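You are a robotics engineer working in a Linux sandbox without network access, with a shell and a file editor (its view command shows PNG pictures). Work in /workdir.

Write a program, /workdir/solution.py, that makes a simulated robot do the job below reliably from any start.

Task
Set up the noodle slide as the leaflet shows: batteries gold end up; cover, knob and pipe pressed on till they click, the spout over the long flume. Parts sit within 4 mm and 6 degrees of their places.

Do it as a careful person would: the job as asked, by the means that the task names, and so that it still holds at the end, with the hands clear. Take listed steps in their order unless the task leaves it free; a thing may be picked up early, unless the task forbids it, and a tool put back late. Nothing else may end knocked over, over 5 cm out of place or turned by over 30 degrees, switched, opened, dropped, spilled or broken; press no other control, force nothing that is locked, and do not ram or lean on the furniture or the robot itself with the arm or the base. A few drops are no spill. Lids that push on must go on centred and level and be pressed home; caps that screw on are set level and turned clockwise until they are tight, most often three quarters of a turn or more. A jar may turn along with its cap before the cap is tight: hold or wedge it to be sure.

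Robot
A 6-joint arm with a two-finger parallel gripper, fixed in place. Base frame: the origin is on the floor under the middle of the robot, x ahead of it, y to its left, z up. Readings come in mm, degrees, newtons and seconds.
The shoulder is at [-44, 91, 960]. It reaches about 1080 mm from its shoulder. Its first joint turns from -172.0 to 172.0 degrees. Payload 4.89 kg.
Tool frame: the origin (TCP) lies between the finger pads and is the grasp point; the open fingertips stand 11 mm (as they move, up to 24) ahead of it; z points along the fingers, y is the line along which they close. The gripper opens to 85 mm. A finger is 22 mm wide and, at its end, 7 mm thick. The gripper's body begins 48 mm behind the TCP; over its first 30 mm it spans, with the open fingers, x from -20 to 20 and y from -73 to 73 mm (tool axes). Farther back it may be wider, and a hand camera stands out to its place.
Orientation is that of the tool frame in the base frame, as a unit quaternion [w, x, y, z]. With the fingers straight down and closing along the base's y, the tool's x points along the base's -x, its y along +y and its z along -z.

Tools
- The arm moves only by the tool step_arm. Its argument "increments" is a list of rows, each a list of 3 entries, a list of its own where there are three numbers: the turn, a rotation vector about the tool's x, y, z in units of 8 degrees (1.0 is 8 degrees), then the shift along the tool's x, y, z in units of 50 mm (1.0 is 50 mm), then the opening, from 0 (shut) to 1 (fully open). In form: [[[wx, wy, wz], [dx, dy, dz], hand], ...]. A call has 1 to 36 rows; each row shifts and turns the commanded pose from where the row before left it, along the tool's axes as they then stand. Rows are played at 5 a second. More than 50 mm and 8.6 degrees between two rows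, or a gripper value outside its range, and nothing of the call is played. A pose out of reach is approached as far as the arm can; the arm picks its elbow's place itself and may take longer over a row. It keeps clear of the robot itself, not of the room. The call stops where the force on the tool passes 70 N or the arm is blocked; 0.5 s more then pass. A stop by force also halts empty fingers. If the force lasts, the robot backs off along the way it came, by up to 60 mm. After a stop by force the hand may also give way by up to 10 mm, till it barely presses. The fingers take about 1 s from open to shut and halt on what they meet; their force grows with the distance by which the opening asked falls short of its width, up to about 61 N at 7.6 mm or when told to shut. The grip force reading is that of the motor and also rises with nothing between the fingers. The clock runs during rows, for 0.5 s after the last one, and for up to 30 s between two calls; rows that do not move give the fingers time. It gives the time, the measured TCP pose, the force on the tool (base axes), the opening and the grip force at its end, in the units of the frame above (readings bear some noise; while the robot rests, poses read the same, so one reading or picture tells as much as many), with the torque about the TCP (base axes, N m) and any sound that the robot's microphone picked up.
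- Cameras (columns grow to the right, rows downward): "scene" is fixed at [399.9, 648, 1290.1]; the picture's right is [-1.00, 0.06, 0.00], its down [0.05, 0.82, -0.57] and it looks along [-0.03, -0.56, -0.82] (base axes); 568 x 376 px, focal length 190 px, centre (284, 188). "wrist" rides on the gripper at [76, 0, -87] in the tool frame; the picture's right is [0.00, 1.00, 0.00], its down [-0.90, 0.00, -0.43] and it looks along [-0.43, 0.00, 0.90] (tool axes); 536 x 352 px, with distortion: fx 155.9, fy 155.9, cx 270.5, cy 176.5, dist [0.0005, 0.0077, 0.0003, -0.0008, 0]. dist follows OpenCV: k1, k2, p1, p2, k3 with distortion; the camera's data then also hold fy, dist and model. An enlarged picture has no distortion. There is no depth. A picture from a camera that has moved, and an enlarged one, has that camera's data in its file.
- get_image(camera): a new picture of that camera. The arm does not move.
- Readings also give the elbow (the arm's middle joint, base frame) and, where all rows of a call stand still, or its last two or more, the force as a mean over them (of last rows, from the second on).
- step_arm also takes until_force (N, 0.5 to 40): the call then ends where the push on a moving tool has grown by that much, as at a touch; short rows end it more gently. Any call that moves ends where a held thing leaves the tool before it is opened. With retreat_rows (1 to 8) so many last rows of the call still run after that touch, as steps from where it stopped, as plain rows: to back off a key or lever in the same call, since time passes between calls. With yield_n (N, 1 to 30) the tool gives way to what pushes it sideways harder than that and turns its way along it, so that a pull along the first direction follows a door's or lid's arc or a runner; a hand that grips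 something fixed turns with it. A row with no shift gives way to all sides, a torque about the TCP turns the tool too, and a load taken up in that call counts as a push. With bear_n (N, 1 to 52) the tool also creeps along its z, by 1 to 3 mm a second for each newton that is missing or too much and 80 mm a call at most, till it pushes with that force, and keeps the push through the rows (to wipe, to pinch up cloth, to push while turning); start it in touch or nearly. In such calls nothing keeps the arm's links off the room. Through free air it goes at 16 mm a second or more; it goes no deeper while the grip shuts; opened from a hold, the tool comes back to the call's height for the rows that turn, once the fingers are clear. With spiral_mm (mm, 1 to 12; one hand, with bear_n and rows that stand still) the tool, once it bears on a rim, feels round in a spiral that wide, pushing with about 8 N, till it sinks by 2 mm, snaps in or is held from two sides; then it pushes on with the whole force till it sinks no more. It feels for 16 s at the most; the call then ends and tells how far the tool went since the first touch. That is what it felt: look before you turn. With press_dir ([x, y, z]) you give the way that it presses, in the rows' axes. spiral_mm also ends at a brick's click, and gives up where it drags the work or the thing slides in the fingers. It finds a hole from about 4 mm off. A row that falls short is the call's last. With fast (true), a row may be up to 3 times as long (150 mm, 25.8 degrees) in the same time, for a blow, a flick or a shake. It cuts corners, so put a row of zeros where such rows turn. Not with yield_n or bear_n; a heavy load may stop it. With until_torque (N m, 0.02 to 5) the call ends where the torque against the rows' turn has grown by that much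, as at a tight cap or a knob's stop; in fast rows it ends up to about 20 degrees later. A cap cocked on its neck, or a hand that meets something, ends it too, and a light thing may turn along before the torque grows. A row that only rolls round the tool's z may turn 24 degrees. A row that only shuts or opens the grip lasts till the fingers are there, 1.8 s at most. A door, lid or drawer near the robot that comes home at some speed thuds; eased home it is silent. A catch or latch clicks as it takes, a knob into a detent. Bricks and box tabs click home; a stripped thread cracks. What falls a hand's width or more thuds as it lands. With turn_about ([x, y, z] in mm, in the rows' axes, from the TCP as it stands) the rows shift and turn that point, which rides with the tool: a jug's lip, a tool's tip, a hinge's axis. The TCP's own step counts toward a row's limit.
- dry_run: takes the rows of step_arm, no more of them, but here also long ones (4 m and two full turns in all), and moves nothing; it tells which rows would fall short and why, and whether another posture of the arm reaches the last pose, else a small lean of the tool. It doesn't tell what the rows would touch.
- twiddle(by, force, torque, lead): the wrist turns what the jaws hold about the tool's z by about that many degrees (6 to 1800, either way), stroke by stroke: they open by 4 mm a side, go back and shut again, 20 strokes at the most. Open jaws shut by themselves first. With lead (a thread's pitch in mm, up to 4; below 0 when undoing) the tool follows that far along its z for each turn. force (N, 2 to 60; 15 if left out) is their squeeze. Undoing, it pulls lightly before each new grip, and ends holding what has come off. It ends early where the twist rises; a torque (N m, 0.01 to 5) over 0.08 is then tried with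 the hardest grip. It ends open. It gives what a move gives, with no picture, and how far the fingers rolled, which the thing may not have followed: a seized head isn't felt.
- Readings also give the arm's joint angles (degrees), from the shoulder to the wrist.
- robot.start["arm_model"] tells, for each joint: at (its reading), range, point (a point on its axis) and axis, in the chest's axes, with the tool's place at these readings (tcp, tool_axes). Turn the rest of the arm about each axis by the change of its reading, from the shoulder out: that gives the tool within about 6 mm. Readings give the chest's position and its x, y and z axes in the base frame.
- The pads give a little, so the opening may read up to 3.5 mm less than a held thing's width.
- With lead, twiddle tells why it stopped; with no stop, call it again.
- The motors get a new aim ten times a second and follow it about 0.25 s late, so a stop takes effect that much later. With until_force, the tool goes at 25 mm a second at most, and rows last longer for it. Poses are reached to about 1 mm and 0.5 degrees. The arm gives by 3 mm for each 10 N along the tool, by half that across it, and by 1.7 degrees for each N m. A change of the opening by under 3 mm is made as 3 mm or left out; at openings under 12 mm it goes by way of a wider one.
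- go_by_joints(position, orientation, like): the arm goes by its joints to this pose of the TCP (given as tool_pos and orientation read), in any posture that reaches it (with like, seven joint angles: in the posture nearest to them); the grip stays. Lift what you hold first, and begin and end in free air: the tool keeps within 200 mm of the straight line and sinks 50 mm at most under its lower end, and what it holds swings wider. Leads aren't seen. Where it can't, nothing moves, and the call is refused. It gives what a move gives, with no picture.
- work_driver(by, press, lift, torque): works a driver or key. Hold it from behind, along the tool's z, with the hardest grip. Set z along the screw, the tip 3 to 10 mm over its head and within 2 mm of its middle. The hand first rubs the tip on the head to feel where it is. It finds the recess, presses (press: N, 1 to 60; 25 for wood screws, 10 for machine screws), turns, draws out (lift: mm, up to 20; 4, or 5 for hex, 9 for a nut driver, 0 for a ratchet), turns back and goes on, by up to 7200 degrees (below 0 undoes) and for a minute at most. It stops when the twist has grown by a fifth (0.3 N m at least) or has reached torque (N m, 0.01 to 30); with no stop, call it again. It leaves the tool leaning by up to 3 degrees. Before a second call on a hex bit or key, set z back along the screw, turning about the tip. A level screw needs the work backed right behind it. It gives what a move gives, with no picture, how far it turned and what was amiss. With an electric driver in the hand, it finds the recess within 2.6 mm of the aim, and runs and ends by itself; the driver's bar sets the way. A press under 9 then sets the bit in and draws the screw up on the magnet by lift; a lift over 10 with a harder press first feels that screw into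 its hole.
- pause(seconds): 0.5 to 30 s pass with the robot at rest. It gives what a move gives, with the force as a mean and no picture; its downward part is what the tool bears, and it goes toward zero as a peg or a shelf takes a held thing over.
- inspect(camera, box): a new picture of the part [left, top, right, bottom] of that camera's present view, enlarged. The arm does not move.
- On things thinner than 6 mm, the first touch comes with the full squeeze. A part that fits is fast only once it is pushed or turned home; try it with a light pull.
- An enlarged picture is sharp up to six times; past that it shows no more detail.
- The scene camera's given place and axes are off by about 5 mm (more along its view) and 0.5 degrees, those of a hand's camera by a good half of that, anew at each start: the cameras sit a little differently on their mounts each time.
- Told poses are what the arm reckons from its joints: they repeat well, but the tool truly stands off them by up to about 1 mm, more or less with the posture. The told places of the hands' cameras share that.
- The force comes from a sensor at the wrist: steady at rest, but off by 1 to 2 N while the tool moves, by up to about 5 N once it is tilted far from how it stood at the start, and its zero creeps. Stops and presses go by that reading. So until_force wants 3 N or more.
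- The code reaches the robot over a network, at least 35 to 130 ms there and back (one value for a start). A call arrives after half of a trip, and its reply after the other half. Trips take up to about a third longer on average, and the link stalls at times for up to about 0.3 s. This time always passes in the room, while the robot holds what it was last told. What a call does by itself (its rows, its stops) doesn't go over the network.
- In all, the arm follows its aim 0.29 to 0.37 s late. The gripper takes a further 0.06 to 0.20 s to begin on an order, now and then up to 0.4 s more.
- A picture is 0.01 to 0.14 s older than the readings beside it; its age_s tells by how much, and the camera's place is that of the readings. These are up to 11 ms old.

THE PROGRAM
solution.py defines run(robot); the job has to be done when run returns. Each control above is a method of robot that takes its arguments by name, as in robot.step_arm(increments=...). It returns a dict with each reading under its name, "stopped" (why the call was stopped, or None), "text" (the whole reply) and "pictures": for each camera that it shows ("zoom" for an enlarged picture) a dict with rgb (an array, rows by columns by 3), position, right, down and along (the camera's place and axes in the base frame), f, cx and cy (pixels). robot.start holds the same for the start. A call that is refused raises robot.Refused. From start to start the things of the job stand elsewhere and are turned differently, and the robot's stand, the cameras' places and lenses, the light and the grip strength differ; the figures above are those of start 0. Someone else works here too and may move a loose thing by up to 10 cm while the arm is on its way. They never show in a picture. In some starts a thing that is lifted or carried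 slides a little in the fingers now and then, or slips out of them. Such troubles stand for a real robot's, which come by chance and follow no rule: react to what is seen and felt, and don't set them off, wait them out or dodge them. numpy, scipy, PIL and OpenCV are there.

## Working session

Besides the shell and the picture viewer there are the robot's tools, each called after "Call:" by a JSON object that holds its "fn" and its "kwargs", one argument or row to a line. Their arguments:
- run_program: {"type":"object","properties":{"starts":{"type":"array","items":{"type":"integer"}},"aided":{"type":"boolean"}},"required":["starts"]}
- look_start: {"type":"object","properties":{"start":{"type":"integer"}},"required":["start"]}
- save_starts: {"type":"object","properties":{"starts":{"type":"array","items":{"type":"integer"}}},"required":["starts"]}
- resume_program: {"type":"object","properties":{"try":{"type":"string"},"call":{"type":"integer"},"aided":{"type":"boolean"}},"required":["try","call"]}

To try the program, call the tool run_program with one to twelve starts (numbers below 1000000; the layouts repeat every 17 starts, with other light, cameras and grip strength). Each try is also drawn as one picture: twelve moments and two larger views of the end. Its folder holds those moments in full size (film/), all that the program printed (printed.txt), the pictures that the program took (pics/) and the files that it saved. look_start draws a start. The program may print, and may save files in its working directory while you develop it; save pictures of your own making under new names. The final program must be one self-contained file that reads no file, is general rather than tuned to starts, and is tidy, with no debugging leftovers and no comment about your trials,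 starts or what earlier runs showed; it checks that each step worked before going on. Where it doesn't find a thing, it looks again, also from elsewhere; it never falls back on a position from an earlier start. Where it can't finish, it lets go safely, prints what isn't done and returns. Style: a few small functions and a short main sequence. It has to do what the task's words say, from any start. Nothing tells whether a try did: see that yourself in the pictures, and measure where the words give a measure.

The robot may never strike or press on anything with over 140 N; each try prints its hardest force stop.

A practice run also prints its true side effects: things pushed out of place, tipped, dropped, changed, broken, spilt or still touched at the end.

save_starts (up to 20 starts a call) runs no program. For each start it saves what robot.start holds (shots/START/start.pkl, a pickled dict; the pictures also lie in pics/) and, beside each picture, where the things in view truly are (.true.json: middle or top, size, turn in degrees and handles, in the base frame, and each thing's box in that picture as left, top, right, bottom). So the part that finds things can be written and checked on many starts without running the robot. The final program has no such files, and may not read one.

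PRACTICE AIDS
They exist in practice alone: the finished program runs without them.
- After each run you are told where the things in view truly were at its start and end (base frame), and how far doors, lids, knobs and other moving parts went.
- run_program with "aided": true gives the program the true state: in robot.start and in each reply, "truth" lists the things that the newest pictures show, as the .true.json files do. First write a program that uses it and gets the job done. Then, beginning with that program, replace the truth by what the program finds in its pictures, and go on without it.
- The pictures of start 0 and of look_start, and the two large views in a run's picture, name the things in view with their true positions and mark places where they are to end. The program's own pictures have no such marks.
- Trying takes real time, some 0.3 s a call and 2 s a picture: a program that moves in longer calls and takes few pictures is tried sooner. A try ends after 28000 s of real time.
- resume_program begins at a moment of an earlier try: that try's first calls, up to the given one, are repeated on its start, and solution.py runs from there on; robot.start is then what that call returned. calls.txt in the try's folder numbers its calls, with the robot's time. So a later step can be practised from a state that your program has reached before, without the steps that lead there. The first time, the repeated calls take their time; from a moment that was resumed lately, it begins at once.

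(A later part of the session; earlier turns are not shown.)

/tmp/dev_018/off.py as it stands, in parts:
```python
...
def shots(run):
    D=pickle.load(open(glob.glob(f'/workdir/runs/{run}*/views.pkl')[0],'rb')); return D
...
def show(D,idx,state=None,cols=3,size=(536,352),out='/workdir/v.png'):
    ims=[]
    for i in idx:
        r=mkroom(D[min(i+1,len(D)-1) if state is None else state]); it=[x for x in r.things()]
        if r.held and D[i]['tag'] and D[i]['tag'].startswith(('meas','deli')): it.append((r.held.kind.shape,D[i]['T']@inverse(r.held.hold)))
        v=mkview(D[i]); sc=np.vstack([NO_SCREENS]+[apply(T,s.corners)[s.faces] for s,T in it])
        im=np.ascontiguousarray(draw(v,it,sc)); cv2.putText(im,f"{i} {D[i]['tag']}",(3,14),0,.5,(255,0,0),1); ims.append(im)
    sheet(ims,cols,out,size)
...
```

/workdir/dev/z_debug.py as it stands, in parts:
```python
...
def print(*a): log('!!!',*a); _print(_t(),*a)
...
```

Call:
{"fn": "run_program", "kwargs": {
  "starts": [2,5,7,8,10,11,13,14]
}}

```text
start 2: the program ran to its end; ended at 2035 s after 850 calls; force stops 0; side effects: none; picture: runs/019_start2/film.png
truly, at the start (base frame, mm): noodle slide base middle [635.0, 200.0, 776.0], turned -90.0 degrees; pump battery middle [499.0, -56.0, 767.0], turned 152.0 degrees; dipping cup middle [841.0, -91.0, 753.0], turned 113.0 degrees; tall pillar middle [763.0, 422.0, 800.0], turned -90.0 degrees; short pillar middle [639.0, 422.0, 771.0], turned -90.0 degrees; pump battery middle [474.0, 80.0, 767.0], turned 99.0 degrees; dipping cup middle [656.0, -34.0, 765.0], turned 56.0 degrees; tall pillar middle [701.0, 422.0, 800.0], turned -90.0 degrees; short pillar middle [602.0, 421.0, 771.0], turned 94.0 degrees; noodle basin middle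 [727.0, -165.0, 766.0], turned -90.0 degrees; noodle strainer middle [506.0, -172.0, 760.0], turned -40.0 degrees; short flume middle [622.0, 518.0, 770.0], turned 180.0 degrees; long flume middle [633.0, 595.0, 772.0], turned 180.0 degrees; battery cover middle [583.0, -40.0, 755.0], turned -90.0 degrees; flow knob middle [496.0, 128.0, 751.0], turned -173.0 degrees; spout pipe middle [491.0, 339.0, 750.0], turned -53.0 degrees
truly, at the end (base frame, mm): noodle slide base middle [635.0, 200.0, 776.0], turned -90.0 degrees; dipping cup middle [564.0, 69.0, 781.0], turned 116.0 degrees; tall pillar middle [710.0, 155.0, 816.0], turned -104.0 degrees; short pillar middle [656.0, 154.0, 787.0], turned -59.0 degrees; dipping cup middle [564.0, 141.0, 781.0], turned -14.0 degrees; tall pillar middle [710.0, 260.0, 816.0], turned 173.0 degrees; short pillar middle [697.0, 92.0, 787.0], turned 100.0 degrees; noodle basin middle [590.0, 240.0, 782.0], turned -49.0 degrees; noodle strainer middle [591.0, 239.0, 802.0], turned 4.0 degrees; short flume middle [669.0, 134.0, 834.0], turned 124.0 degrees; long flume middle [710.0, 193.0, 893.0], turned -90.0 degrees; battery cover middle [661.0, 334.0, 811.0], turned -90.0 degrees; flow knob middle [635.0, 60.0, 767.0], turned -175.0 degrees; spout pipe middle [713.0, 327.0, 873.0], turned -90.0 degrees; pastry board middle [635.0, 200.0, 736.0], turned -90.0 degrees
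 385 battery: the battery isn't to be seen in the fingers
 389 battery: the battery isn't to be seen in the fingers
 394 battery: the battery isn't to be seen in the fingers
1207 tall pillar: the tall pillar isn't where it was
2035 The noodle slide is set up.
cpu 318, 271 pictures

start 5: the program ran to its end; ended at 2047 s after 851 calls; force stops 0; side effects: none; picture: runs/019_start5/film.png
truly, at the start (base frame, mm): noodle slide base middle [635.0, 250.0, 776.0], turned -90.0 degrees; pump battery middle [486.0, 40.0, 767.0], turned 43.0 degrees; dipping cup middle [775.0, -7.0, 765.0], turned -179.0 degrees; tall pillar middle [763.0, 472.0, 800.0], turned -90.0 degrees; short pillar middle [537.0, 451.0, 771.0], turned 164.0 degrees; pump battery middle [579.0, 42.0, 767.0], turned 145.0 degrees; dipping cup middle [685.0, 27.0, 765.0], turned -161.0 degrees; tall pillar middle [701.0, 472.0, 800.0], turned -90.0 degrees; short pillar middle [577.0, 472.0, 771.0], turned -90.0 degrees; noodle basin middle [727.0, -115.0, 766.0], turned -90.0 degrees; noodle strainer middle [560.0, -84.0, 760.0], turned 0.0 degrees; short flume middle [588.0, 571.0, 770.0], turned 15.0 degrees; long flume middle [610.0, 701.0, 769.0], turned -154.0 degrees; battery cover middle [458.0, 137.0, 752.0], turned 39.0 degrees; flow knob middle [456.0, -87.0, 743.0], turned -83.0 degrees; spout pipe middle [452.0, 435.0, 749.0], turned 148.0 degrees
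truly, at the end (base frame, mm): noodle slide base middle [635.0, 250.0, 776.0], turned -90.0 degrees; dipping cup middle [565.0, 118.0, 781.0], turned 154.0 degrees; tall pillar middle [710.0, 205.0, 816.0], turned -111.0 degrees; short pillar middle [656.0, 204.0, 787.0], turned 110.0 degrees; dipping cup middle [563.0, 189.0, 781.0], turned 168.0 degrees; tall pillar middle [710.0, 310.0, 816.0], turned -58.0 degrees; short pillar middle [698.0, 142.0, 787.0], turned -123.0 degrees; noodle basin middle [590.0, 289.0, 782.0], turned -57.0 degrees; noodle strainer middle [591.0, 289.0, 802.0], turned 41.0 degrees; short flume middle [670.0, 184.0, 834.0], turned 124.0 degrees; long flume middle [710.0, 244.0, 893.0], turned -90.0 degrees; battery cover middle [661.0, 384.0, 811.0], turned 90.0 degrees; flow knob middle [635.0, 110.0, 767.0], turned 164.0 degrees; spout pipe middle [713.0, 377.0, 873.0], turned -90.0 degrees; pastry board middle [635.0, 250.0, 736.0], turned -90.0 degrees
 680 strainer: the cup isn't where it was
1285 tall pillar: the tall pillar isn't where it was
2047 The noodle slide is set up.
cpu 341, 279 pictures

start 7: the program ran to its end; ended at 2030 s after 807 calls; force stops 0; side effects: none; picture: runs/019_start7/film.png
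truly, at the start (base frame, mm): noodle slide base middle [531.0, 318.0, 776.0], turned -90.0 degrees; pump battery middle [396.0, 118.0, 767.0], turned -1.0 degrees; dipping cup middle [653.0, 81.0, 765.0], turned -90.0 degrees; tall pillar middle [657.0, 541.0, 800.0], turned -90.0 degrees; short pillar middle [546.0, 520.0, 771.0], turned 139.0 degrees; pump battery middle [382.0, 4.0, 767.0], turned -52.0 degrees; dipping cup middle [563.0, 80.0, 765.0], turned -90.0 degrees; tall pillar middle [595.0, 540.0, 800.0], turned -90.0 degrees; short pillar middle [442.0, 536.0, 771.0], turned 53.0 degrees; noodle basin middle [683.0, -46.0, 766.0], turned -117.0 degrees; noodle strainer middle [489.0, -51.0, 760.0], turned -90.0 degrees; short flume middle [596.0, 609.0, 770.0], turned -172.0 degrees; long flume middle [527.0, 716.0, 772.0], turned 3.0 degrees; battery cover middle [463.0, 76.0, 755.0], turned -74.0 degrees; flow knob middle [374.0, 173.0, 751.0], turned 52.0 degrees; spout pipe middle [366.0, 503.0, 752.0], turned 112.0 degrees
truly, at the end (base frame, mm): noodle slide base middle [532.0, 318.0, 776.0], turned -90.0 degrees; dipping cup middle [461.0, 185.0, 781.0], turned -48.0 degrees; tall pillar middle [607.0, 273.0, 816.0], turned -118.0 degrees; short pillar middle [595.0, 210.0, 787.0], turned -177.0 degrees; dipping cup middle [461.0, 257.0, 781.0], turned -34.0 degrees; tall pillar middle [606.0, 378.0, 816.0], turned -71.0 degrees; short pillar middle [553.0, 272.0, 787.0], turned 128.0 degrees; noodle basin middle [487.0, 358.0, 782.0], turned -74.0 degrees; noodle strainer middle [487.0, 357.0, 802.0], turned -31.0 degrees; short flume middle [566.0, 252.0, 834.0], turned 124.0 degrees; long flume middle [606.0, 312.0, 893.0], turned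 -89.0 degrees; battery cover middle [557.0, 452.0, 811.0], turned 90.0 degrees; flow knob middle [533.0, 178.0, 767.0], turned 45.0 degrees; spout pipe middle [608.0, 446.0, 873.0], turned -90.0 degrees; pastry board middle [531.0, 318.0, 736.0], turned -90.0 degrees
2030 The noodle slide is set up.
cpu 332, 260 pictures

start 8: the program ran to its end; ended at 1810 s after 759 calls; force stops 0; side effects: none; picture: runs/019_start8/film.png
truly, at the start (base frame, mm): noodle slide base middle [585.0, 300.0, 776.0], turned -90.0 degrees; pump battery middle [441.0, 96.0, 767.0], turned -104.0 degrees; dipping cup middle [705.0, 62.0, 765.0], turned -90.0 degrees; tall pillar middle [713.0, 522.0, 800.0], turned -90.0 degrees; short pillar middle [440.0, 391.0, 771.0], turned 58.0 degrees; pump battery middle [544.0, 72.0, 767.0], turned 150.0 degrees; dipping cup middle [615.0, 62.0, 765.0], turned -90.0 degrees; tall pillar middle [651.0, 522.0, 800.0], turned -90.0 degrees; short pillar middle [428.0, 264.0, 771.0], turned 73.0 degrees; noodle basin middle [677.0, -65.0, 766.0], turned -90.0 degrees; noodle strainer middle [540.0, -68.0, 760.0], turned -90.0 degrees; short flume middle [572.0, 618.0, 770.0], turned -180.0 degrees; long flume middle [540.0, 717.0, 772.0], turned -168.0 degrees; battery cover middle [401.0, 187.0, 749.0], turned -89.0 degrees; flow knob middle [453.0, -50.0, 751.0], turned -90.0 degrees; spout pipe middle [460.0, 540.0, 817.0], turned 90.0 degrees
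truly, at the end (base frame, mm): noodle slide base middle [585.0, 300.0, 776.0], turned -90.0 degrees; dipping cup middle [514.0, 168.0, 781.0], turned -41.0 degrees; tall pillar middle [660.0, 255.0, 816.0], turned 116.0 degrees; short pillar middle [606.0, 254.0, 787.0], turned 59.0 degrees; dipping cup middle [514.0, 239.0, 781.0], turned -39.0 degrees; tall pillar middle [660.0, 360.0, 816.0], turned -104.0 degrees; short pillar middle [648.0, 192.0, 787.0], turned -123.0 degrees; noodle basin middle [540.0, 340.0, 782.0], turned -43.0 degrees; noodle strainer middle [541.0, 340.0, 802.0], turned -51.0 degrees; short flume middle [620.0, 234.0, 834.0], turned 124.0 degrees; long flume middle [661.0, 293.0, 893.0], turned -90.0 degrees; battery cover middle [611.0, 434.0, 811.0], turned -91.0 degrees; flow knob middle [585.0, 160.0, 767.0], turned -63.0 degrees; spout pipe middle [663.0, 427.0, 873.0], turned -90.0 degrees; pastry board middle [585.0, 300.0, 736.0], turned -90.0 degrees
1810 The noodle slide is set up.
cpu 325, 248 pictures

start 10: the program ran to its end; ended at 1983 s after 783 calls; force stops 2, the hardest at 78 N; side effects: none; picture: runs/019_start10/film.png
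truly, at the start (base frame, mm): noodle slide base middle [535.0, 200.0, 776.0], turned -90.0 degrees; pump battery middle [433.0, -17.0, 767.0], turned -8.0 degrees; dipping cup middle [655.0, -38.0, 765.0], turned -90.0 degrees; tall pillar middle [663.0, 422.0, 800.0], turned -90.0 degrees; short pillar middle [383.0, 422.0, 771.0], turned 95.0 degrees; pump battery middle [387.0, 29.0, 767.0], turned 104.0 degrees; dipping cup middle [565.0, -38.0, 765.0], turned -90.0 degrees; tall pillar middle [601.0, 422.0, 800.0], turned -90.0 degrees; short pillar middle [420.0, 412.0, 771.0], turned 91.0 degrees; noodle basin middle [656.0, -161.0, 766.0], turned -83.0 degrees; noodle strainer middle [490.0, -168.0, 760.0], turned -90.0 degrees; short flume middle [584.0, 483.0, 770.0], turned 5.0 degrees; long flume middle [570.0, 662.0, 766.0], turned 41.0 degrees; battery cover middle [483.0, -40.0, 755.0], turned -90.0 degrees; flow knob middle [403.0, -150.0, 751.0], turned -90.0 degrees; spout pipe middle [351.0, 295.0, 760.0], turned -2.0 degrees
truly, at the end (base frame, mm): noodle slide base middle [478.0, 376.0, 776.0], turned -93.0 degrees; dipping cup middle [655.0, -38.0, 765.0], turned -90.0 degrees; tall pillar middle [550.0, 326.0, 816.0], turned -113.0 degrees; short pillar middle [496.0, 328.0, 787.0], turned 74.0 degrees; dipping cup middle [565.0, -38.0, 765.0], turned -90.0 degrees; tall pillar middle [556.0, 431.0, 816.0], turned 6.0 degrees; noodle basin middle [435.0, 417.0, 782.0], turned -41.0 degrees; noodle strainer middle [434.0, 415.0, 802.0], turned -49.0 degrees; short flume middle [508.0, 306.0, 834.0], turned 121.0 degrees; long flume middle [552.0, 364.0, 893.0], turned -93.0 degrees; battery cover middle [511.0, 508.0, 811.0], turned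 -93.0 degrees; flow knob middle [469.0, 236.0, 767.0], turned -62.0 degrees; spout pipe middle [562.0, 498.0, 873.0], turned -97.0 degrees; pastry board middle [535.0, 200.0, 736.0], turned -90.0 degrees; noodle slide leaflet middle [815.0, 200.0, 863.0], turned -90.0 degrees
 942 tall pillar: the tall pillar isn't where it was
1074 tall pillar: the arm stopped in row 5: the held thing left the tool; the commanded pose is now the measured one
1560 pipe: the arm stopped in row 27: the held thing left the tool; the commanded pose is now the measured one
1654 pipe: the arm stopped in row 28: the held thing left the tool; the commanded pose is now the measured one
1741 pipe: the pipe doesn't go down into its place
1747 pipe: the pipe isn't to be seen in the fingers
1756 pipe: the arm stopped in row 27: the held thing left the tool; the commanded pose is now the measured one
1850 pipe: the pipe doesn't go down into its place
1865 pipe: the arm stopped in row 28: the held thing left the tool; the commanded pose is now the measured one
1945 pipe: the pipe isn't to be seen in the fingers
1951 pipe: the pipe isn't to be seen in the fingers
1961 pipe: the arm stopped in row 3: the force on the tool passed its limit at 78 N (the readings are from after the stop); the commanded pose is now the measured one
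1967 pipe: the arm fell short of its pose
1971 pipe: the arm stopped in row 3: the force on the tool passed its limit at 77 N (the readings are from after the stop); the commanded pose is now the measured one
1972 Stopped, as the pipe couldn't be put in its place. Not done: pipe, cup, cup.
cpu 404, 251 pictures

start 11: the program ran to its end; ended at 1923 s after 810 calls; force stops 0; side effects: none; picture: runs/019_start11/film.png
truly, at the start (base frame, mm): noodle slide base middle [585.0, 200.0, 776.0], turned -90.0 degrees; pump battery middle [435.0, -90.0, 767.0], turned -112.0 degrees; dipping cup middle [697.0, -22.0, 765.0], turned -12.0 degrees; tall pillar middle [713.0, 422.0, 800.0], turned -90.0 degrees; short pillar middle [702.0, 551.0, 771.0], turned -88.0 degrees; pump battery middle [428.0, 150.0, 767.0], turned -87.0 degrees; dipping cup middle [545.0, -52.0, 765.0], turned 53.0 degrees; tall pillar middle [651.0, 422.0, 800.0], turned -90.0 degrees; short pillar middle [527.0, 422.0, 771.0], turned -90.0 degrees; noodle basin middle [694.0, -157.0, 766.0], turned -96.0 degrees; noodle strainer middle [540.0, -168.0, 760.0], turned -90.0 degrees; short flume middle [543.0, 527.0, 770.0], turned -174.0 degrees; long flume middle [585.0, 632.0, 772.0], turned -164.0 degrees; battery cover middle [454.0, -27.0, 755.0], turned -159.0 degrees; flow knob middle [424.0, -144.0, 751.0], turned -145.0 degrees; spout pipe middle [460.0, 440.0, 817.0], turned 90.0 degrees
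truly, at the end (base frame, mm): noodle slide base middle [585.0, 200.0, 776.0], turned -90.0 degrees; dipping cup middle [514.0, 69.0, 781.0], turned -39.0 degrees; tall pillar middle [660.0, 155.0, 816.0], turned -109.0 degrees; short pillar middle [647.0, 92.0, 787.0], turned -115.0 degrees; dipping cup middle [514.0, 141.0, 781.0], turned 118.0 degrees; tall pillar middle [660.0, 260.0, 816.0], turned -33.0 degrees; short pillar middle [606.0, 154.0, 787.0], turned 79.0 degrees; noodle basin middle [540.0, 239.0, 782.0], turned -53.0 degrees; noodle strainer middle [541.0, 240.0, 802.0], turned -43.0 degrees; short flume middle [619.0, 134.0, 834.0], turned 124.0 degrees; long flume middle [660.0, 194.0, 893.0], turned -91.0 degrees; battery cover middle [611.0, 334.0, 811.0], turned -90.0 degrees; flow knob middle [585.0, 60.0, 767.0], turned -110.0 degrees; spout pipe middle [663.0, 327.0, 873.0], turned -90.0 degrees; pastry board middle [585.0, 200.0, 736.0], turned -90.0 degrees; noodle slide leaflet middle [865.0, 200.0, 863.0], turned -90.0 degrees
 642 basin: the basin has moved
 653 basin: the basin isn't where it was
1923 The noodle slide is set up.
cpu 327, 262 pictures

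start 13: the program ran to its end; ended at 1998 s after 828 calls; force stops 0; side effects: none; picture: runs/019_start13/film.png
truly, at the start (base frame, mm): noodle slide base middle [691.0, 165.0, 776.0], turned -85.0 degrees; pump battery middle [530.0, 31.0, 767.0], turned 169.0 degrees; dipping cup middle [807.0, -91.0, 765.0], turned -90.0 degrees; tall pillar middle [811.0, 369.0, 800.0], turned -90.0 degrees; short pillar middle [557.0, 373.0, 771.0], turned -41.0 degrees; pump battery middle [551.0, -120.0, 767.0], turned -150.0 degrees; dipping cup middle [717.0, -91.0, 765.0], turned -90.0 degrees; tall pillar middle [749.0, 369.0, 800.0], turned -90.0 degrees; short pillar middle [642.0, 372.0, 771.0], turned 28.0 degrees; noodle basin middle [780.0, -218.0, 766.0], turned -90.0 degrees; noodle strainer middle [643.0, -222.0, 760.0], turned -90.0 degrees; short flume middle [778.0, 433.0, 770.0], turned -178.0 degrees; long flume middle [667.0, 604.0, 766.0], turned 52.0 degrees; battery cover middle [635.0, -94.0, 755.0], turned -90.0 degrees; flow knob middle [550.0, -186.0, 751.0], turned 173.0 degrees; spout pipe middle [541.0, 442.0, 752.0], turned 75.0 degrees
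truly, at the end (base frame, mm): noodle slide base middle [691.0, 165.0, 776.0], turned -85.0 degrees; dipping cup middle [630.0, 29.0, 781.0], turned -109.0 degrees; tall pillar middle [769.0, 127.0, 816.0], turned -133.0 degrees; short pillar middle [762.0, 63.0, 787.0], turned 122.0 degrees; dipping cup middle [625.0, 100.0, 781.0], turned -35.0 degrees; tall pillar middle [761.0, 231.0, 816.0], turned -101.0 degrees; short pillar middle [715.0, 121.0, 787.0], turned 10.0 degrees; noodle basin middle [643.0, 202.0, 782.0], turned -55.0 degrees; noodle strainer middle [643.0, 202.0, 802.0], turned -56.0 degrees; short flume middle [730.0, 102.0, 834.0], turned 129.0 degrees; long flume middle [766.0, 166.0, 893.0], turned -85.0 degrees; battery cover middle [706.0, 301.0, 811.0], turned -86.0 degrees; flow knob middle [702.0, 26.0, 767.0], turned 152.0 degrees; spout pipe middle [758.0, 299.0, 873.0], turned -85.0 degrees; pastry board middle [685.0, 146.0, 736.0], turned -90.0 degrees
1420 tall pillar: the tall pillar isn't where it was
1997 The noodle slide is set up.
cpu 312, 267 pictures

start 14: the program ran to its end; ended at 2011 s after 832 calls; force stops 0; side effects: none; picture: runs/019_start14/film.png
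truly, at the start (base frame, mm): noodle slide base middle [585.0, 200.0, 776.0], turned -90.0 degrees; pump battery middle [485.0, 0.0, 767.0], turned -31.0 degrees; dipping cup middle [769.0, -54.0, 759.0], turned -174.0 degrees; tall pillar middle [713.0, 422.0, 800.0], turned -90.0 degrees; short pillar middle [433.0, 555.0, 771.0], turned -140.0 degrees; pump battery middle [460.0, -85.0, 767.0], turned -90.0 degrees; dipping cup middle [577.0, -41.0, 765.0], turned 24.0 degrees; tall pillar middle [651.0, 422.0, 800.0], turned -90.0 degrees; short pillar middle [428.0, 333.0, 771.0], turned 90.0 degrees; noodle basin middle [677.0, -165.0, 766.0], turned -90.0 degrees; noodle strainer middle [540.0, -168.0, 760.0], turned -90.0 degrees; short flume middle [572.0, 518.0, 770.0], turned -180.0 degrees; long flume middle [575.0, 608.0, 772.0], turned 2.0 degrees; battery cover middle [413.0, 86.0, 753.0], turned -41.0 degrees; flow knob middle [435.0, 159.0, 751.0], turned -131.0 degrees; spout pipe middle [429.0, 420.0, 736.0], turned 48.0 degrees
truly, at the end (base frame, mm): noodle slide base middle [585.0, 200.0, 776.0], turned -90.0 degrees; dipping cup middle [514.0, 68.0, 781.0], turned 101.0 degrees; tall pillar middle [660.0, 155.0, 816.0], turned -106.0 degrees; short pillar middle [605.0, 154.0, 787.0], turned -177.0 degrees; dipping cup middle [514.0, 140.0, 781.0], turned 85.0 degrees; tall pillar middle [660.0, 260.0, 816.0], turned -102.0 degrees; short pillar middle [647.0, 91.0, 787.0], turned 35.0 degrees; noodle basin middle [540.0, 240.0, 782.0], turned -51.0 degrees; noodle strainer middle [540.0, 239.0, 802.0], turned -41.0 degrees; short flume middle [620.0, 133.0, 834.0], turned 124.0 degrees; long flume middle [661.0, 193.0, 893.0],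 turned -90.0 degrees; battery cover middle [611.0, 334.0, 811.0], turned 90.0 degrees; flow knob middle [585.0, 60.0, 767.0], turned 62.0 degrees; spout pipe middle [664.0, 327.0, 873.0], turned -88.0 degrees; pastry board middle [585.0, 200.0, 736.0], turned -90.0 degrees; noodle slide leaflet middle [865.0, 200.0, 863.0], turned -90.0 degrees
2011 The noodle slide is set up.
cpu 305, 265 pictures
```

```bash
cd /workdir && grep -n "pipe" runs/019_start10/log.txt | head -3; awk '$1>=1430' runs/019_start10/log.txt | cut -c1-190
```

```text
6:  78 c36 best_match (pipe, (0.8, [334.1, 293.8, 761.3], yaw -174.6 tilt 91.2)) [5s v18]
198:1292 c546 best_match (pipe, (0.95, [352.0, 295.4, 761.1], yaw -0.5 tilt 91.7)) [5s v186]
199:1292 c546 locate (pipe, share 0.77, [302.8, 91.7]) [5s v183]
1438 c590 check_base (True_, share 0.90, ([535.7, 200.1, 742.8], yaw -90.1 tilt 0.0)) [0s v200]
1438 c590 locate (pipe, share 0.92, [1.8, 4.2]) [0s v197]
1450 c595 pick (pipe, share 0.89, lean 0 slant 0 roll -54 w 22.0) [1s v200]
1454 c597 measure_hold (True_, share 0.83, [-0.4, 0.2, 0.7], [-0.2, 0.4, -0.2]) [0s v201]
1454 c598 check_base (True_, share 0.87, ([536.1, 200.4, 742.8], yaw -90.0 tilt 0.0)) [0s v203]
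1458 c600    touch at 9.7 F [-1.0, -0.0, -1.0]
1476 c601 lower (True_, 12, [0.2, -1.5, 1.5], lean 1) [0s v203]
1494 c610 check_base (True_, share 0.88, ([535.8, 200.2, 742.8], yaw -90.0 tilt 0.0)) [0s v206]
1494 c610 locate (pipe, share 0.93, [1.6, 3.5]) [0s v203]
1497 c611    grip asked 0.0 reads 0.0
1517 c626    heard snap F [-1.7, -0.6, 21.8]
1522 c629 press_home (pipe, True) [0s v206]
1534 c635 check_base (True_, share 0.90, ([535.8, 200.4, 742.8], yaw -90.0 tilt 0.0)) [0s v209]
1534 c635 locate (pipe, share 0.93, [0.5, 3.5]) [0s v206]
1546 c640 pick (pipe, share 0.90, lean 0 slant 0 roll -46 w 22.0) [1s v209]
1551 c643 measure_hold (True_, share 0.72, [-1.9, -0.4, -1.5], [-0.6, 1.9, -4.4]) [1s v210]
1551 c644 check_base (False_, share 0.19, ([535.8, 200.4, 742.8], yaw -90.0 tilt 0.0)) [0s v212]
1560 c645    stop stopped in row 27: the held thing left the tool; the commanded pose is now the measured one 
1560 c645 !!! pipe: the arm stopped in row 27: the held thing left the tool; the commanded pose is now the measured one
1575 c654 best_match (pipe, (0.92, [597.1, 390.4, 874.7], yaw -94.2 tilt 0.1)) [28s v215]
1614 c660 best_match (pipe, (0.84, [597.5, 390.5, 873.9], yaw -94.2 tilt 0.2)) [13s v218]
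1614 c660 locate (pipe, share 0.27, [64.8, 4.2]) [14s v215]
1640 c665 pick (pipe, share 0.71, lean 1 slant 0 roll -40 w 22.0) [0s v218]
1645 c668 measure_hold (True_, share 0.39, [-2.6, 0.4, -1.5], [-0.1, 1.4, -0.8]) [1s v219]
1645 c669 check_base (False_, share 0.32, ([535.8, 200.4, 742.8], yaw -90.0 tilt 0.0)) [0s v221]
1654 c670    stop stopped in row 28: the held thing left the tool; the commanded pose is now the measured one 
1654 c670 !!! pipe: the arm stopped in row 28: the held thing left the tool; the commanded pose is now the measured one
1670 c679 best_match (pipe, (0.88, [593.2, 399.1, 874.5], yaw -98.4 tilt 0.1)) [20s v224]
1700 c685 best_match (pipe, (0.9, [593.5, 399.2, 874.6], yaw -98.8 tilt 0.2)) [13s v227]
1700 c685 locate (pipe, share 0.29, [73.7, 8.7]) [14s v224]
1726 c690 pick (pipe, share 0.71, lean 0 slant 0 roll -35 w 22.0) [0s v227]
1732 c693 measure_hold (True_, share 0.40, [-3.2, 0.7, -1.2], [0.0, 1.6, -0.8]) [1s v228]
1732 c694 check_base (True_, share 0.44, ([534.0, 197.9, 742.8], yaw -89.6 tilt 0.0)) [0s v230]
1736 c696    touch at 21.2 F [-2.0, -2.0, -16.0]
1740 c697    stop stopped in row 3: it sank and bears again, or is held from two sides; the commanded pose is now the measured one [2.3, 3.4, -6.8]
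1740 c697 lower (False_, 12, [-0.5, 0.4, 14.3], lean 2) [0s v230]
1741 c698 !!! pipe: the pipe doesnt go down into its place
1747 c702 measure_hold (False_, share 0.28, [-3.2, 0.7, -1.2], [0.0, 1.6, -0.8]) [1s v230]
1747 c702 !!! pipe: the pipe isnt to be seen in the fingers
1756 c704    stop stopped in row 27: the held thing left the tool; the commanded pose is now the measured one 
1756 c704 !!! pipe: the arm stopped in row 27: the held thing left the tool; the commanded pose is now the measured one
1772 c713 best_match (pipe, (0.86, [583.8, 397.8, 874.3], yaw -101.3 tilt 0.0)) [21s v234]
1806 c719 best_match (pipe, (0.92, [583.9, 397.9, 875.0], yaw -101.6 tilt 0.1)) [15s v237]
1806 c719 locate (pipe, share 0.33, [75.8, 12.0]) [15s v234]
1834 c724 pick (pipe, share 0.68, lean 0 slant 0 roll -32 w 22.4) [0s v237]
1839 c727 measure_hold (True_, share 0.38, [-3.5, 0.5, -0.3], [-0.2, 1.4, -0.8]) [1s v238]
1839 c728 check_base (True_, share 0.38, ([533.4, 198.5, 742.8], yaw -89.7 tilt 0.0)) [0s v240]
1844 c730    touch at 18.4 F [-2.0, -2.0, -16.0]
1849 c731    stop stopped in row 3: it sank and bears again, or is held from two sides; the commanded pose is now the measured one [0.7, 3.2, -4.6]
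1849 c731 lower (False_, 12, [1.7, 1.4, 13.9], lean 2) [0s v240]
1850 c732 !!! pipe: the pipe doesnt go down into its place
1856 c736 measure_hold (True_, share 0.42, [-5.6, 0.8, -1.2], [0.0, 1.9, 0.3]) [1s v240]
1856 c737 check_base (False_, share 0.33, ([533.4, 198.5, 742.8], yaw -89.7 tilt 0.0)) [0s v242]
1865 c738    stop stopped in row 28: the held thing left the tool; the commanded pose is now the measured one 
1865 c738 !!! pipe: the arm stopped in row 28: the held thing left the tool; the commanded pose is now the measured one
1881 c747 best_match (pipe, (0.79, [583.1, 396.0, 874.6], yaw -108.8 tilt 0.1)) [21s v245]
1913 c753 best_match (pipe, (0.84, [583.6, 396.1, 874.1], yaw -108.4 tilt 0.2)) [14s v248]
1913 c753 locate (pipe, share 0.30, [72.4, 18.8]) [15s v245]
1940 c758 pick (pipe, share 0.72, lean 0 slant 0 roll -25 w 22.0) [0s v248]
1945 c761 measure_hold (False_, share 0.31, [0.0, 0.0, 0.0], [0.0, 0.0, 0.0]) [1s v249]
1945 c761 !!! pipe: the pipe isnt to be seen in the fingers
1951 c764 measure_hold (False_, share 0.29, [0.0, 0.0, 0.0], [0.0, 0.0, 0.0]) [1s v250]
1951 c764 !!! pipe: the pipe isnt to be seen in the fingers
1961 c768    stop stopped in row 3: the force on the tool passed its limit at 78 N (the readings are from after the stop); the commanded pose is now the measured one 
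1961 c768 !!! pipe: the arm stopped in row 3: the force on the tool passed its limit at 78 N (the readings are from after the stop); the commanded pose is now the measured one
1967 c772 !!! pipe: the arm fell short of its pose
1971 c775    stop stopped in row 3: the force on the tool passed its limit at 77 N (the readings are from after the stop); the commanded pose is now the measured one 
1971 c775 !!! pipe: the arm stopped in row 3: the force on the tool passed its limit at 77 N (the readings are from after the stop); the commanded pose is now the measured one
1972 c776 !!! Stopped, as the pipe couldnt be put in its place. Not done: pipe, cup, cup.
```

```bash
cd /workdir && for s in 2 5 7 8 10 11 13 14; do echo "== $s"; grep -E "SCENE (battery|knob|short|tall|cup|pipe|trouble)|drag_out|bear went" runs/019_start$s/log.txt | awk '/SCENE .* gap/{printf "\n%s", substr($0, index($0,"SCENE")+6); next} /bear went/{printf "  -> %s", substr($0, index($0,"went")+5); next} /trouble/{print}' | cut -c1-150; echo; done | head -120
```

```text
== 2

battery gap 24.4 [486.6, 20.1, 756.6]  -> [20.4, 15.8, 0.6] F [-0.7, 1.1, 6.5] lean 0
battery gap 9.4 [498.5, 29.2, 756.8]  -> [15.5, 11.5, 0.2] F [-0.3, 0.9, 2.4] lean 0
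battery gap 1.0 [506.9, 35.3, 756.1]
short pillar gap 14.8 [768.0, 1.7, 755.4]  -> [-25.2, -2.8, 0.2] F [-0.3, 2.1, 5.3] lean 0
short pillar gap 2.7 [753.3, 0.1, 755.6]
tall pillar gap 15.2 [573.6, 62.8, 775.5]  -> [17.1, -20.1, 0.2] F [-0.1, -0.6, 4.3] lean 0
tall pillar gap 0.3 [593.2, 42.8, 771.4]
cup gap 26.9 [499.3, -20.1, 769.2]  -> [23.9, 8.4, -0.2] F [-0.4, 1.2, 6.3] lean 0
cup gap 19.5 [507.9, -15.3, 769.0]
cup gap 21.9 [505.2, -17.3, 767.9]  -> [25.6, 9.0, 0.3] F [0.6, 0.9, 2.8] lean 0
cup gap 15.7 [517.8, -12.6, 768.3]

== 5

battery gap 17.1 [537.5, 29.6, 756.1] 162 c60 SCENE trouble no room to grip the battery

short pillar gap 22.3 [534.5, 25.9, 755.0]  -> [-22.4, 13.8, 0.2] F [-0.5, 0.9, 5.5] lean 0
short pillar gap 16.1 [524.4, 32.1, 755.2]  -> [-21.5, 13.7, 0.2] F [-1.2, -1.0, 5.3] lean 0
short pillar gap 12.0 [516.6, 36.6, 755.2]  -> [2.8, 10.9, -0.5] F [-1.3, -3.0, 4.7] lean 0
short pillar gap 2.1 [519.0, 46.2, 754.8]
tall pillar gap 21.2 [563.6, 106.4, 774.6]  -> [16.2, 21.1, -0.1] F [1.1, -1.1, 4.6] lean 0
tall pillar gap 7.3 [572.3, 117.3, 774.6]  -> [8.8, 11.7, 0.6] F [-1.6, 0.5, 5.2] lean 0
tall pillar gap 0.6 [577.3, 123.7, 774.9]
cup gap 28.2 [485.9, 44.3, 768.7]  -> [24.3, 11.3, 0.0] F [-0.8, -0.6, -0.5] lean 0
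cup gap 6.7 [505.4, 53.4, 767.7]  -> [12.5, 5.3, 1.4] F [-1.5, -0.9, 6.0] lean 0
cup gap 4.4 [508.0, 54.8, 768.9]  -> [8.0, 3.3, 1.2] F [-0.9, -2.3, 6.3] lean 0
cup gap 26.0 [486.0, 45.9, 768.7]

== 7

battery gap 20.4 [499.8, 280.7, 772.0]  -> [19.5, -6.7, 0.0] F [-2.7, 0.7, 2.6] lean 0
battery gap 20.2 [500.0, 280.4, 772.6]  -> [19.8, -5.9, -0.1] F [-3.8, 0.9, 4.6] lean 0
battery gap 20.3 [499.9, 280.5, 772.2]  -> [18.2, -6.2, 0.0] F [-4.7, 1.6, 6.0] lean 0
battery gap 20.3 [499.9, 280.5, 772.1]
short pillar gap 7.8 [401.1, 147.1, 755.6]  -> [14.0, 6.0, 0.2] F [-1.5, -0.1, 4.8] lean 0
short pillar gap 1.2 [408.8, 150.9, 755.0]
tall pillar gap 25.1 [478.3, 208.7, 774.8]  -> [27.4, 2.8, -0.7] F [0.0, -0.4, 2.2] lean 0
tall pillar gap 1.3 [504.9, 212.0, 771.4]
cup gap 6.0 [407.3, 119.1, 768.4]  -> [2.2, 11.6, 0.9] F [-0.3, -1.1, 7.3] lean 0
cup gap 16.8 [404.4, 108.1, 769.0]  -> [4.9, 25.0, -1.2] F [-0.6, -0.3, 6.8] lean 0
cup gap 9.2 [405.0, 114.9, 768.5]
cup gap 7.7 [406.1, 115.9, 767.1]

== 8

battery gap 6.7 [555.4, 159.6, 773.6]  -> [6.3, -0.4, -0.1] F [-2.3, 0.7, 4.4] lean 0
battery gap 6.2 [555.9, 159.4, 774.0]  -> [4.5, -1.5, 0.1] F [-1.2, 0.8, 4.1] lean 0
battery gap 5.6 [556.5, 159.4, 773.9]  -> [5.0, -0.1, 0.2] F [-2.2, 0.8, 4.2] lean 0
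battery gap 5.4 [556.7, 159.1, 774.1]
short pillar gap 18.7 [589.9, 212.4, 770.8]  -> [-20.2, -18.0, 0.3] F [-0.5, 0.8, 4.8] lean 0
short pillar gap 7.8 [579.7, 203.0, 770.2]  -> [-12.1, -10.7, 0.0] F [0.6, -0.3, 5.4] lean 0
short pillar gap 1.7 [573.4, 197.6, 770.6]
tall pillar gap 21.5 [508.4, 430.8, 770.5]  -> [0.2, -25.9, 0.6] F [-0.5, 0.1, 4.5] lean 0
tall pillar gap 8.3 [508.3, 416.9, 770.5]1192 c508 SCENE trouble no room to grip the tall pillar

pipe gap 3.5 [457.5, 501.1, 755.4]1737 c727 SCENE trouble no clear way for the hand

== 10
 142 c48 SCENE trouble the arm stopped in row 29: the held thing left the tool; the commanded pose is now the measured one

tall pillar gap 14.6 [389.0, 50.1, 754.5]  -> [24.3, 9.6, -0.1] F [-0.3, -1.4, 5.8] lean 0
tall pillar gap 6.3 [396.6, 53.2, 754.0]  -> [11.9, 4.8, 0.2] F [-1.6, 0.4, 6.2] lean 0
tall pillar gap 2.9 [399.8, 54.5, 754.5]

== 11

battery gap 21.2 [641.9, 203.2, 772.2]  -> [4.8, -18.8, -0.2] F [-2.5, 3.3, 6.6] lean 0
battery gap 20.9 [641.9, 202.9, 771.3]  -> [4.7, -19.7, -0.1] F [-1.7, 2.8, 5.7] lean 0
battery gap 20.3 [641.9, 202.3, 772.0]  -> [3.4, -18.1, -0.3] F [-2.4, 2.7, 5.6] lean 0
battery gap 20.3 [641.9, 202.2, 771.9]
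short pillar gap 26.6 [442.3, -16.6, 755.3]  -> [10.9, 22.7, 0.2] F [-2.2, -3.1, 6.1] lean 0
short pillar gap 1.7 [452.4, 6.4, 754.9]
tall pillar gap 23.6 [446.8, -11.2, 756.0]  -> [25.5, 4.7, 0.1] F [-0.1, 1.1, 5.8] lean 0
tall pillar gap 4.0 [466.0, -8.1, 755.7]  -> [8.4, 1.5, 0.4] F [-0.6, 0.0, 3.7] lean 0
tall pillar gap 0.7 [471.3, -6.9, 755.5]
pipe gap 16.6 [445.3, 71.6, 764.2]
pipe gap 11.5 [454.0, 71.9, 756.6]  -> [-0.2, 10.8, -1.4] F [1.7, -1.8, 3.8] lean 0
pipe gap 1.8 [452.6, 81.2, 755.8]1855 c778 SCENE trouble the fingers missed the cup

== 13

battery gap 21.4 [569.2, -57.6, 756.2]  -> [20.9, -3.6, 0.3] F [-2.0, 0.5, 4.4] lean 0
battery gap 1.0 [590.7, -59.9, 756.0]
knob gap 14.2 [689.4, 101.6, 772.4]  -> [14.2, 2.9, -0.1] F [-1.3, 0.1, 4.0] lean 0
knob gap 13.4 [690.1, 101.7, 772.0]  -> [12.8, 3.1, -0.1] F [-1.3, -0.2, 3.6] lean 0
knob gap 12.9 [690.7, 101.6, 772.2]  -> [11.9, 3.3, -0.3] F [-1.0, -0.2, 3.8] lean 0
knob gap 12.8 [691.0, 101.3, 772.3]
short pillar gap 14.5 [675.0, -41.8, 755.7]  -> [-10.9, 24.4, 0.5] F [-0.6, 0.7, 6.3] lean 0
short pillar gap 0.6 [668.7, -27.7, 755.4]
tall pillar gap 23.0 [668.1, 79.9, 774.5]  -> [2.2, 26.0, -3.3] F [-4.5, -0.9, 6.2] lean 0
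tall pillar gap 0.3 [668.5, 96.2, 775.1]1868 c772 SCENE trouble the fingers missed the cup

== 14

battery gap 27.5 [561.5, 192.9, 776.6]  -> [16.4, -19.9, 1.0] F [-1.7, 1.8, 4.9] lean 0
battery gap 24.7 [562.7, 190.9, 776.3]  -> [16.2, -17.2, -1.8] F [-1.4, 2.4, 5.3] lean 0
battery gap 13.3 [569.9, 181.9, 774.6]  -> [9.8, -8.6, -0.6] F [-1.0, 1.3, 2.8] lean 0
battery gap 9.2 [572.9, 179.1, 774.6]
knob gap 13.4 [573.9, 82.6, 771.7]  -> [8.5, -9.2, 1.0] F [-0.6, 0.3, 6.4] lean 0
knob gap 10.1 [576.5, 80.5, 771.5]  -> [5.2, -6.7, 0.2] F [-1.4, 0.7, 7.5] lean 0
knob gap 7.6 [579.8, 81.2, 770.2]  -> [2.6, -6.4, 1.5] F [-1.5, 1.3, 7.6] lean 0
knob gap 7.1 [577.8, 79.0, 771.8]
short pillar gap 33.2 [526.9, 56.6, 773.4]  -> [25.6, 8.1, -0.6] F [1.5, -2.8, 4.2] lean 01062 c448 SCENE trouble the short pillar isnt where it was

tall pillar gap 19.5 [548.4, 99.5, 773.1]  -> [26.7, -6.8, -4.5] F [-0.7, -0.7, 7.8] lean 0
tall pillar gap 3.9 [564.5, 94.5, 770.4]1694 c698 SCENE trouble the pipe isnt where it was
```

```bash
cd /workdir && awk '$1>=1290 && $1<=1440' runs/019_start10/log.txt | cut -c1-170; echo; echo "pipe misfits after seating, all recent runs:"; for d in runs/01[4-9]_start*; do grep -h "locate (pipe" $d/log.txt | grep -E "\[[0-9]\.[0-9], " | sed -E 's/.*(\[[0-9.]+, [0-9.]+\]).*/\1/' | tr '\n' ' '; echo -n "| "; done; echo; echo cover; for d in runs/01[7-9]_start*; do grep -h "locate (cover" $d/log.txt | grep -E "\[[0-9]\.[0-9], " | sed -E 's/.*(\[[0-9.]+, [0-9.]+\]).*/\1/' | tr '\n' ' '; echo -n "| "; done; echo; echo knob; for d in runs/01[7-9]_start*; do grep -h "locate (knob" $d/log.txt | grep -E "\[[0-9]\.[0-9], " | sed -E 's/.*(\[[0-9.]+, [0-9.]+\]).*/\1/' | tr '\n' ' '; echo -n "| "; done
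```

```text
1292 c546 best_match (pipe, (0.95, [352.0, 295.4, 761.1], yaw -0.5 tilt 91.7)) [5s v186]
1292 c546 locate (pipe, share 0.77, [302.8, 91.7]) [5s v183]
1292 c546 SCENE done pipe
1308 c552 best_match (pipe, (0.94, [351.9, 295.4, 761.3], yaw -0.3 tilt 91.6)) [5s v189]
1308 c552 locate (pipe, share 0.93, [302.8, 91.6]) [5s v186]
1330 c557 pick (pipe, share 0.87, lean 18 slant 75 roll -71 w 21.7) [5s v189]
1336 c559 measure_hold (True_, share 0.88, [-0.9, 0.5, -0.1], [0.0, 0.6, -0.2]) [0s v190]
1340 c561    touch at 0.5 F [-3.0, 1.0, 0.0]
1340 c561 lower (True_, 0, [0.1, 0.3, 0.5], lean 76) [0s v191]
1358 c569 best_match (pipe, (0.89, [454.1, 456.3, 818.1], yaw 63.9 tilt 0.0)) [16s v194]
1358 c569 locate (pipe, share 0.89, [201.0, 154.0]) [16s v191]
1386 c574 pick (pipe, share 0.89, lean 0 slant 0 roll -48 w 22.0) [0s v194]
1398 c577 measure_hold (True_, share 0.91, [0.1, -0.5, 1.4], [-0.2, 0.7, -0.0]) [0s v195]
1398 c578 check_base (True_, share 0.79, ([536.0, 199.8, 742.8], yaw -90.0 tilt 0.0)) [0s v197]
1402 c580    touch at 10.7 F [0.0, -1.0, -1.0]
1420 c581 lower (True_, 12, [-1.6, 0.4, 2.1], lean 0) [0s v197]
1438 c590 check_base (True_, share 0.90, ([535.7, 200.1, 742.8], yaw -90.1 tilt 0.0)) [0s v200]
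1438 c590 locate (pipe, share 0.92, [1.8, 4.2]) [0s v197]

pipe misfits after seating, all recent runs:
[2.1, 6.1] [2.0, 0.3] [0.8, 0.0] | | [1.7, 0.3] [0.6, 0.4] | [1.6, 0.5] [0.7, 0.6] | [1.6, 0.6] [0.4, 0.5] | [1.5, 0.2] [0.4, 0.1] | [1.6, 0.4] [0.7, 0.5] | [1.6, 3.9] [1.6, 0.4] [0.5, 0.4] | [1.6, 2.4] [0.2, 2.4] | | | [1.6, 0.3] [0.7, 0.3] | | [1.7, 5.1] [1.8, 3.1] [0.5, 3.3] | [2.0, 4.3] [1.8, 5.8] [1.9, 1.7] [0.6, 1.8] | [1.8, 1.0] [0.9, 0.9] | [1.6, 0.1] [0.5, 0.1] | [1.7, 0.2] [0.7, 0.2] | [1.6, 0.3] [0.4, 0.3] | | [1.5, 0.1] [0.6, 0.2] | [1.7, 3.8] [1.9, 2.9] [0.6, 2.9] | [1.8, 2.1] [0.4, 2.2] | [2.0, 0.6] [0.6, 0.4] | [1.5, 1.1] [0.4, 1.1] | [1.8, 4.7] [1.7, 1.9] [0.4, 2.0] | [1.3, 5.6] [1.2, 0.8] [0.2, 0.5] | | | [1.9, 1.6] [0.7, 1.6] | [1.9, 0.3] [0.7, 0.2] | [2.0, 0.1] [0.8, 0.3] | [2.0, 0.8] [0.5, 0.7] | [1.6, 0.7] [0.7, 0.9] | [1.8, 0.5] [0.8, 0.7] | [1.1, 0.3] [0.8, 0.2] | [1.8, 3.5] [1.6, 0.3] [0.5, 0.2] | [1.7, 0.4] [0.6, 0.2] | [1.2, 0.6] [0.3, 0.7] | [1.8, 0.2] [0.8, 0.2] | [1.5, 5.0] [1.6, 0.3] [0.5, 0.4] | [1.9, 0.1] [0.7, 0.1] | [1.6, 0.3] [0.5, 0.1] | [1.7, 0.4] [0.3, 0.3] | [1.6, 5.0] [1.4, 0.7] [0.5, 0.6] | [1.7, 9.2] [1.9, 0.5] [0.5, 0.5] | [2.1, 2.7] [0.8, 2.8] | [1.4, 1.1] [0.6, 1.2] | [1.8, 4.2] [1.6, 3.5] [0.5, 3.5] | [1.4, 0.4] [0.5, 0.1] | [2.0, 0.1] [0.8, 0.1] | [2.0, 1.9] [0.6, 1.9] | [1.6, 0.1] [0.7, 0.1] | [0.6, 0.2] | [2.0, 0.2] [0.8, 0.3] | [2.5, 0.2] [1.1, 0.3] | 
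cover
[1.0, 0.5] [0.1, 0.9] | [1.0, 0.2] [0.2, 0.3] | [1.1, 0.8] [0.2, 0.8] | [0.8, 0.3] [0.3, 0.2] | [1.1, 0.8] [0.3, 0.5] | [1.0, 0.5] [0.4, 0.3] | [1.4, 0.3] [0.3, 0.4] | [1.0, 1.1] [0.6, 1.1] | [1.2, 0.4] [0.4, 0.3] | [0.8, 0.2] [0.4, 0.2] | [1.1, 0.4] [0.2, 0.6] | [1.0, 0.3] [0.3, 0.2] | [1.0, 0.4] [0.5, 1.5] | [0.9, 0.8] [0.3, 0.8] | [1.0, 0.3] [0.4, 0.4] | [1.1, 0.2] [0.1, 0.2] | [0.7, 0.4] [0.5, 0.5] | [1.3, 0.2] [0.3, 0.3] | [1.3, 0.6] [0.3, 0.5] | [1.0, 0.5] [0.4, 0.5] | [1.2, 0.2] [0.4, 0.2] | [1.4, 0.2] [0.3, 0.1] | [1.2, 0.4] [0.3, 0.4] | [1.1, 0.3] [0.1, 0.4] | [1.0, 0.5] [0.2, 0.5] | [1.2, 0.6] [0.3, 0.5] | [1.1, 0.6] [0.6, 0.7] | [1.1, 0.4] [0.1, 0.8] | 
knob
| [1.1, 0.5] [0.4, 0.7] | [1.2, 0.6] [0.2, 0.6] | [1.3, 0.1] [0.2, 0.1] | [1.0, 0.6] [0.3, 0.3] | [1.5, 0.2] [0.4, 0.6] | [1.1, 0.2] [0.2, 0.5] | [1.2, 0.5] [0.4, 0.7] | [1.3, 0.5] [0.3, 0.6] | [1.1, 0.1] [0.3, 0.3] | [1.1, 0.4] [0.3, 0.5] | [1.1, 0.3] [0.3, 0.5] | [1.2, 0.1] [0.3, 0.3] | [1.5, 0.5] [0.3, 0.6] | [0.9, 0.1] [0.6, 0.4] | [1.1, 0.4] [0.2, 0.8] | [1.3, 0.5] [0.2, 0.4] | [1.1, 0.5] [0.3, 0.7] | [1.2, 0.5] [0.2, 0.6] | [1.4, 0.8] [0.3, 0.7] | [1.4, 0.7] [0.3, 0.7] | [1.4, 0.4] [0.3, 0.6] | [1.3, 0.3] [0.2, 0.2] | [1.3, 0.1] [0.3, 0.3] | [1.2, 0.4] [0.2, 0.4] | [1.4, 0.6] [0.2, 0.7] | [1.0, 0.4] [0.5, 0.5] | [1.4, 0.6] [0.3, 0.7] | 
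```

```bash
cd /workdir/dev && export OMP_NUM_THREADS=1 && cat > a_tmp.py <<'E'
from off import *
D=shots('019_start10')
for i in range(194,216): print(i,D[i]['tag'],round(D[i]['t']),end=' | ')
show(D,[197,198,201,204,207,210],cols=3)
E
python3 a_tmp.py
```

```text
194 pick pipe 1381 | 195 measure_hold pipe 1398 | 196 deliver pipe 1398 | 197 locate pipe 1431 | 198 locate pipe 1434 | 199 locate pipe 1438 | 200 pick pipe 1445 | 201 measure_hold pipe 1454 | 202 deliver pipe 1454 | 203 locate pipe 1488 | 204 locate pipe 1491 | 205 locate pipe 1494 | 206 locate pipe 1527 | 207 locate pipe 1530 | 208 locate pipe 1534 | 209 pick pipe 1540 | 210 measure_hold pipe 1551 | 211 deliver pipe 1551 | 212 None 1568 | 213 None 1572 | 214 None 1575 | 215 locate pipe 1607 | 
```

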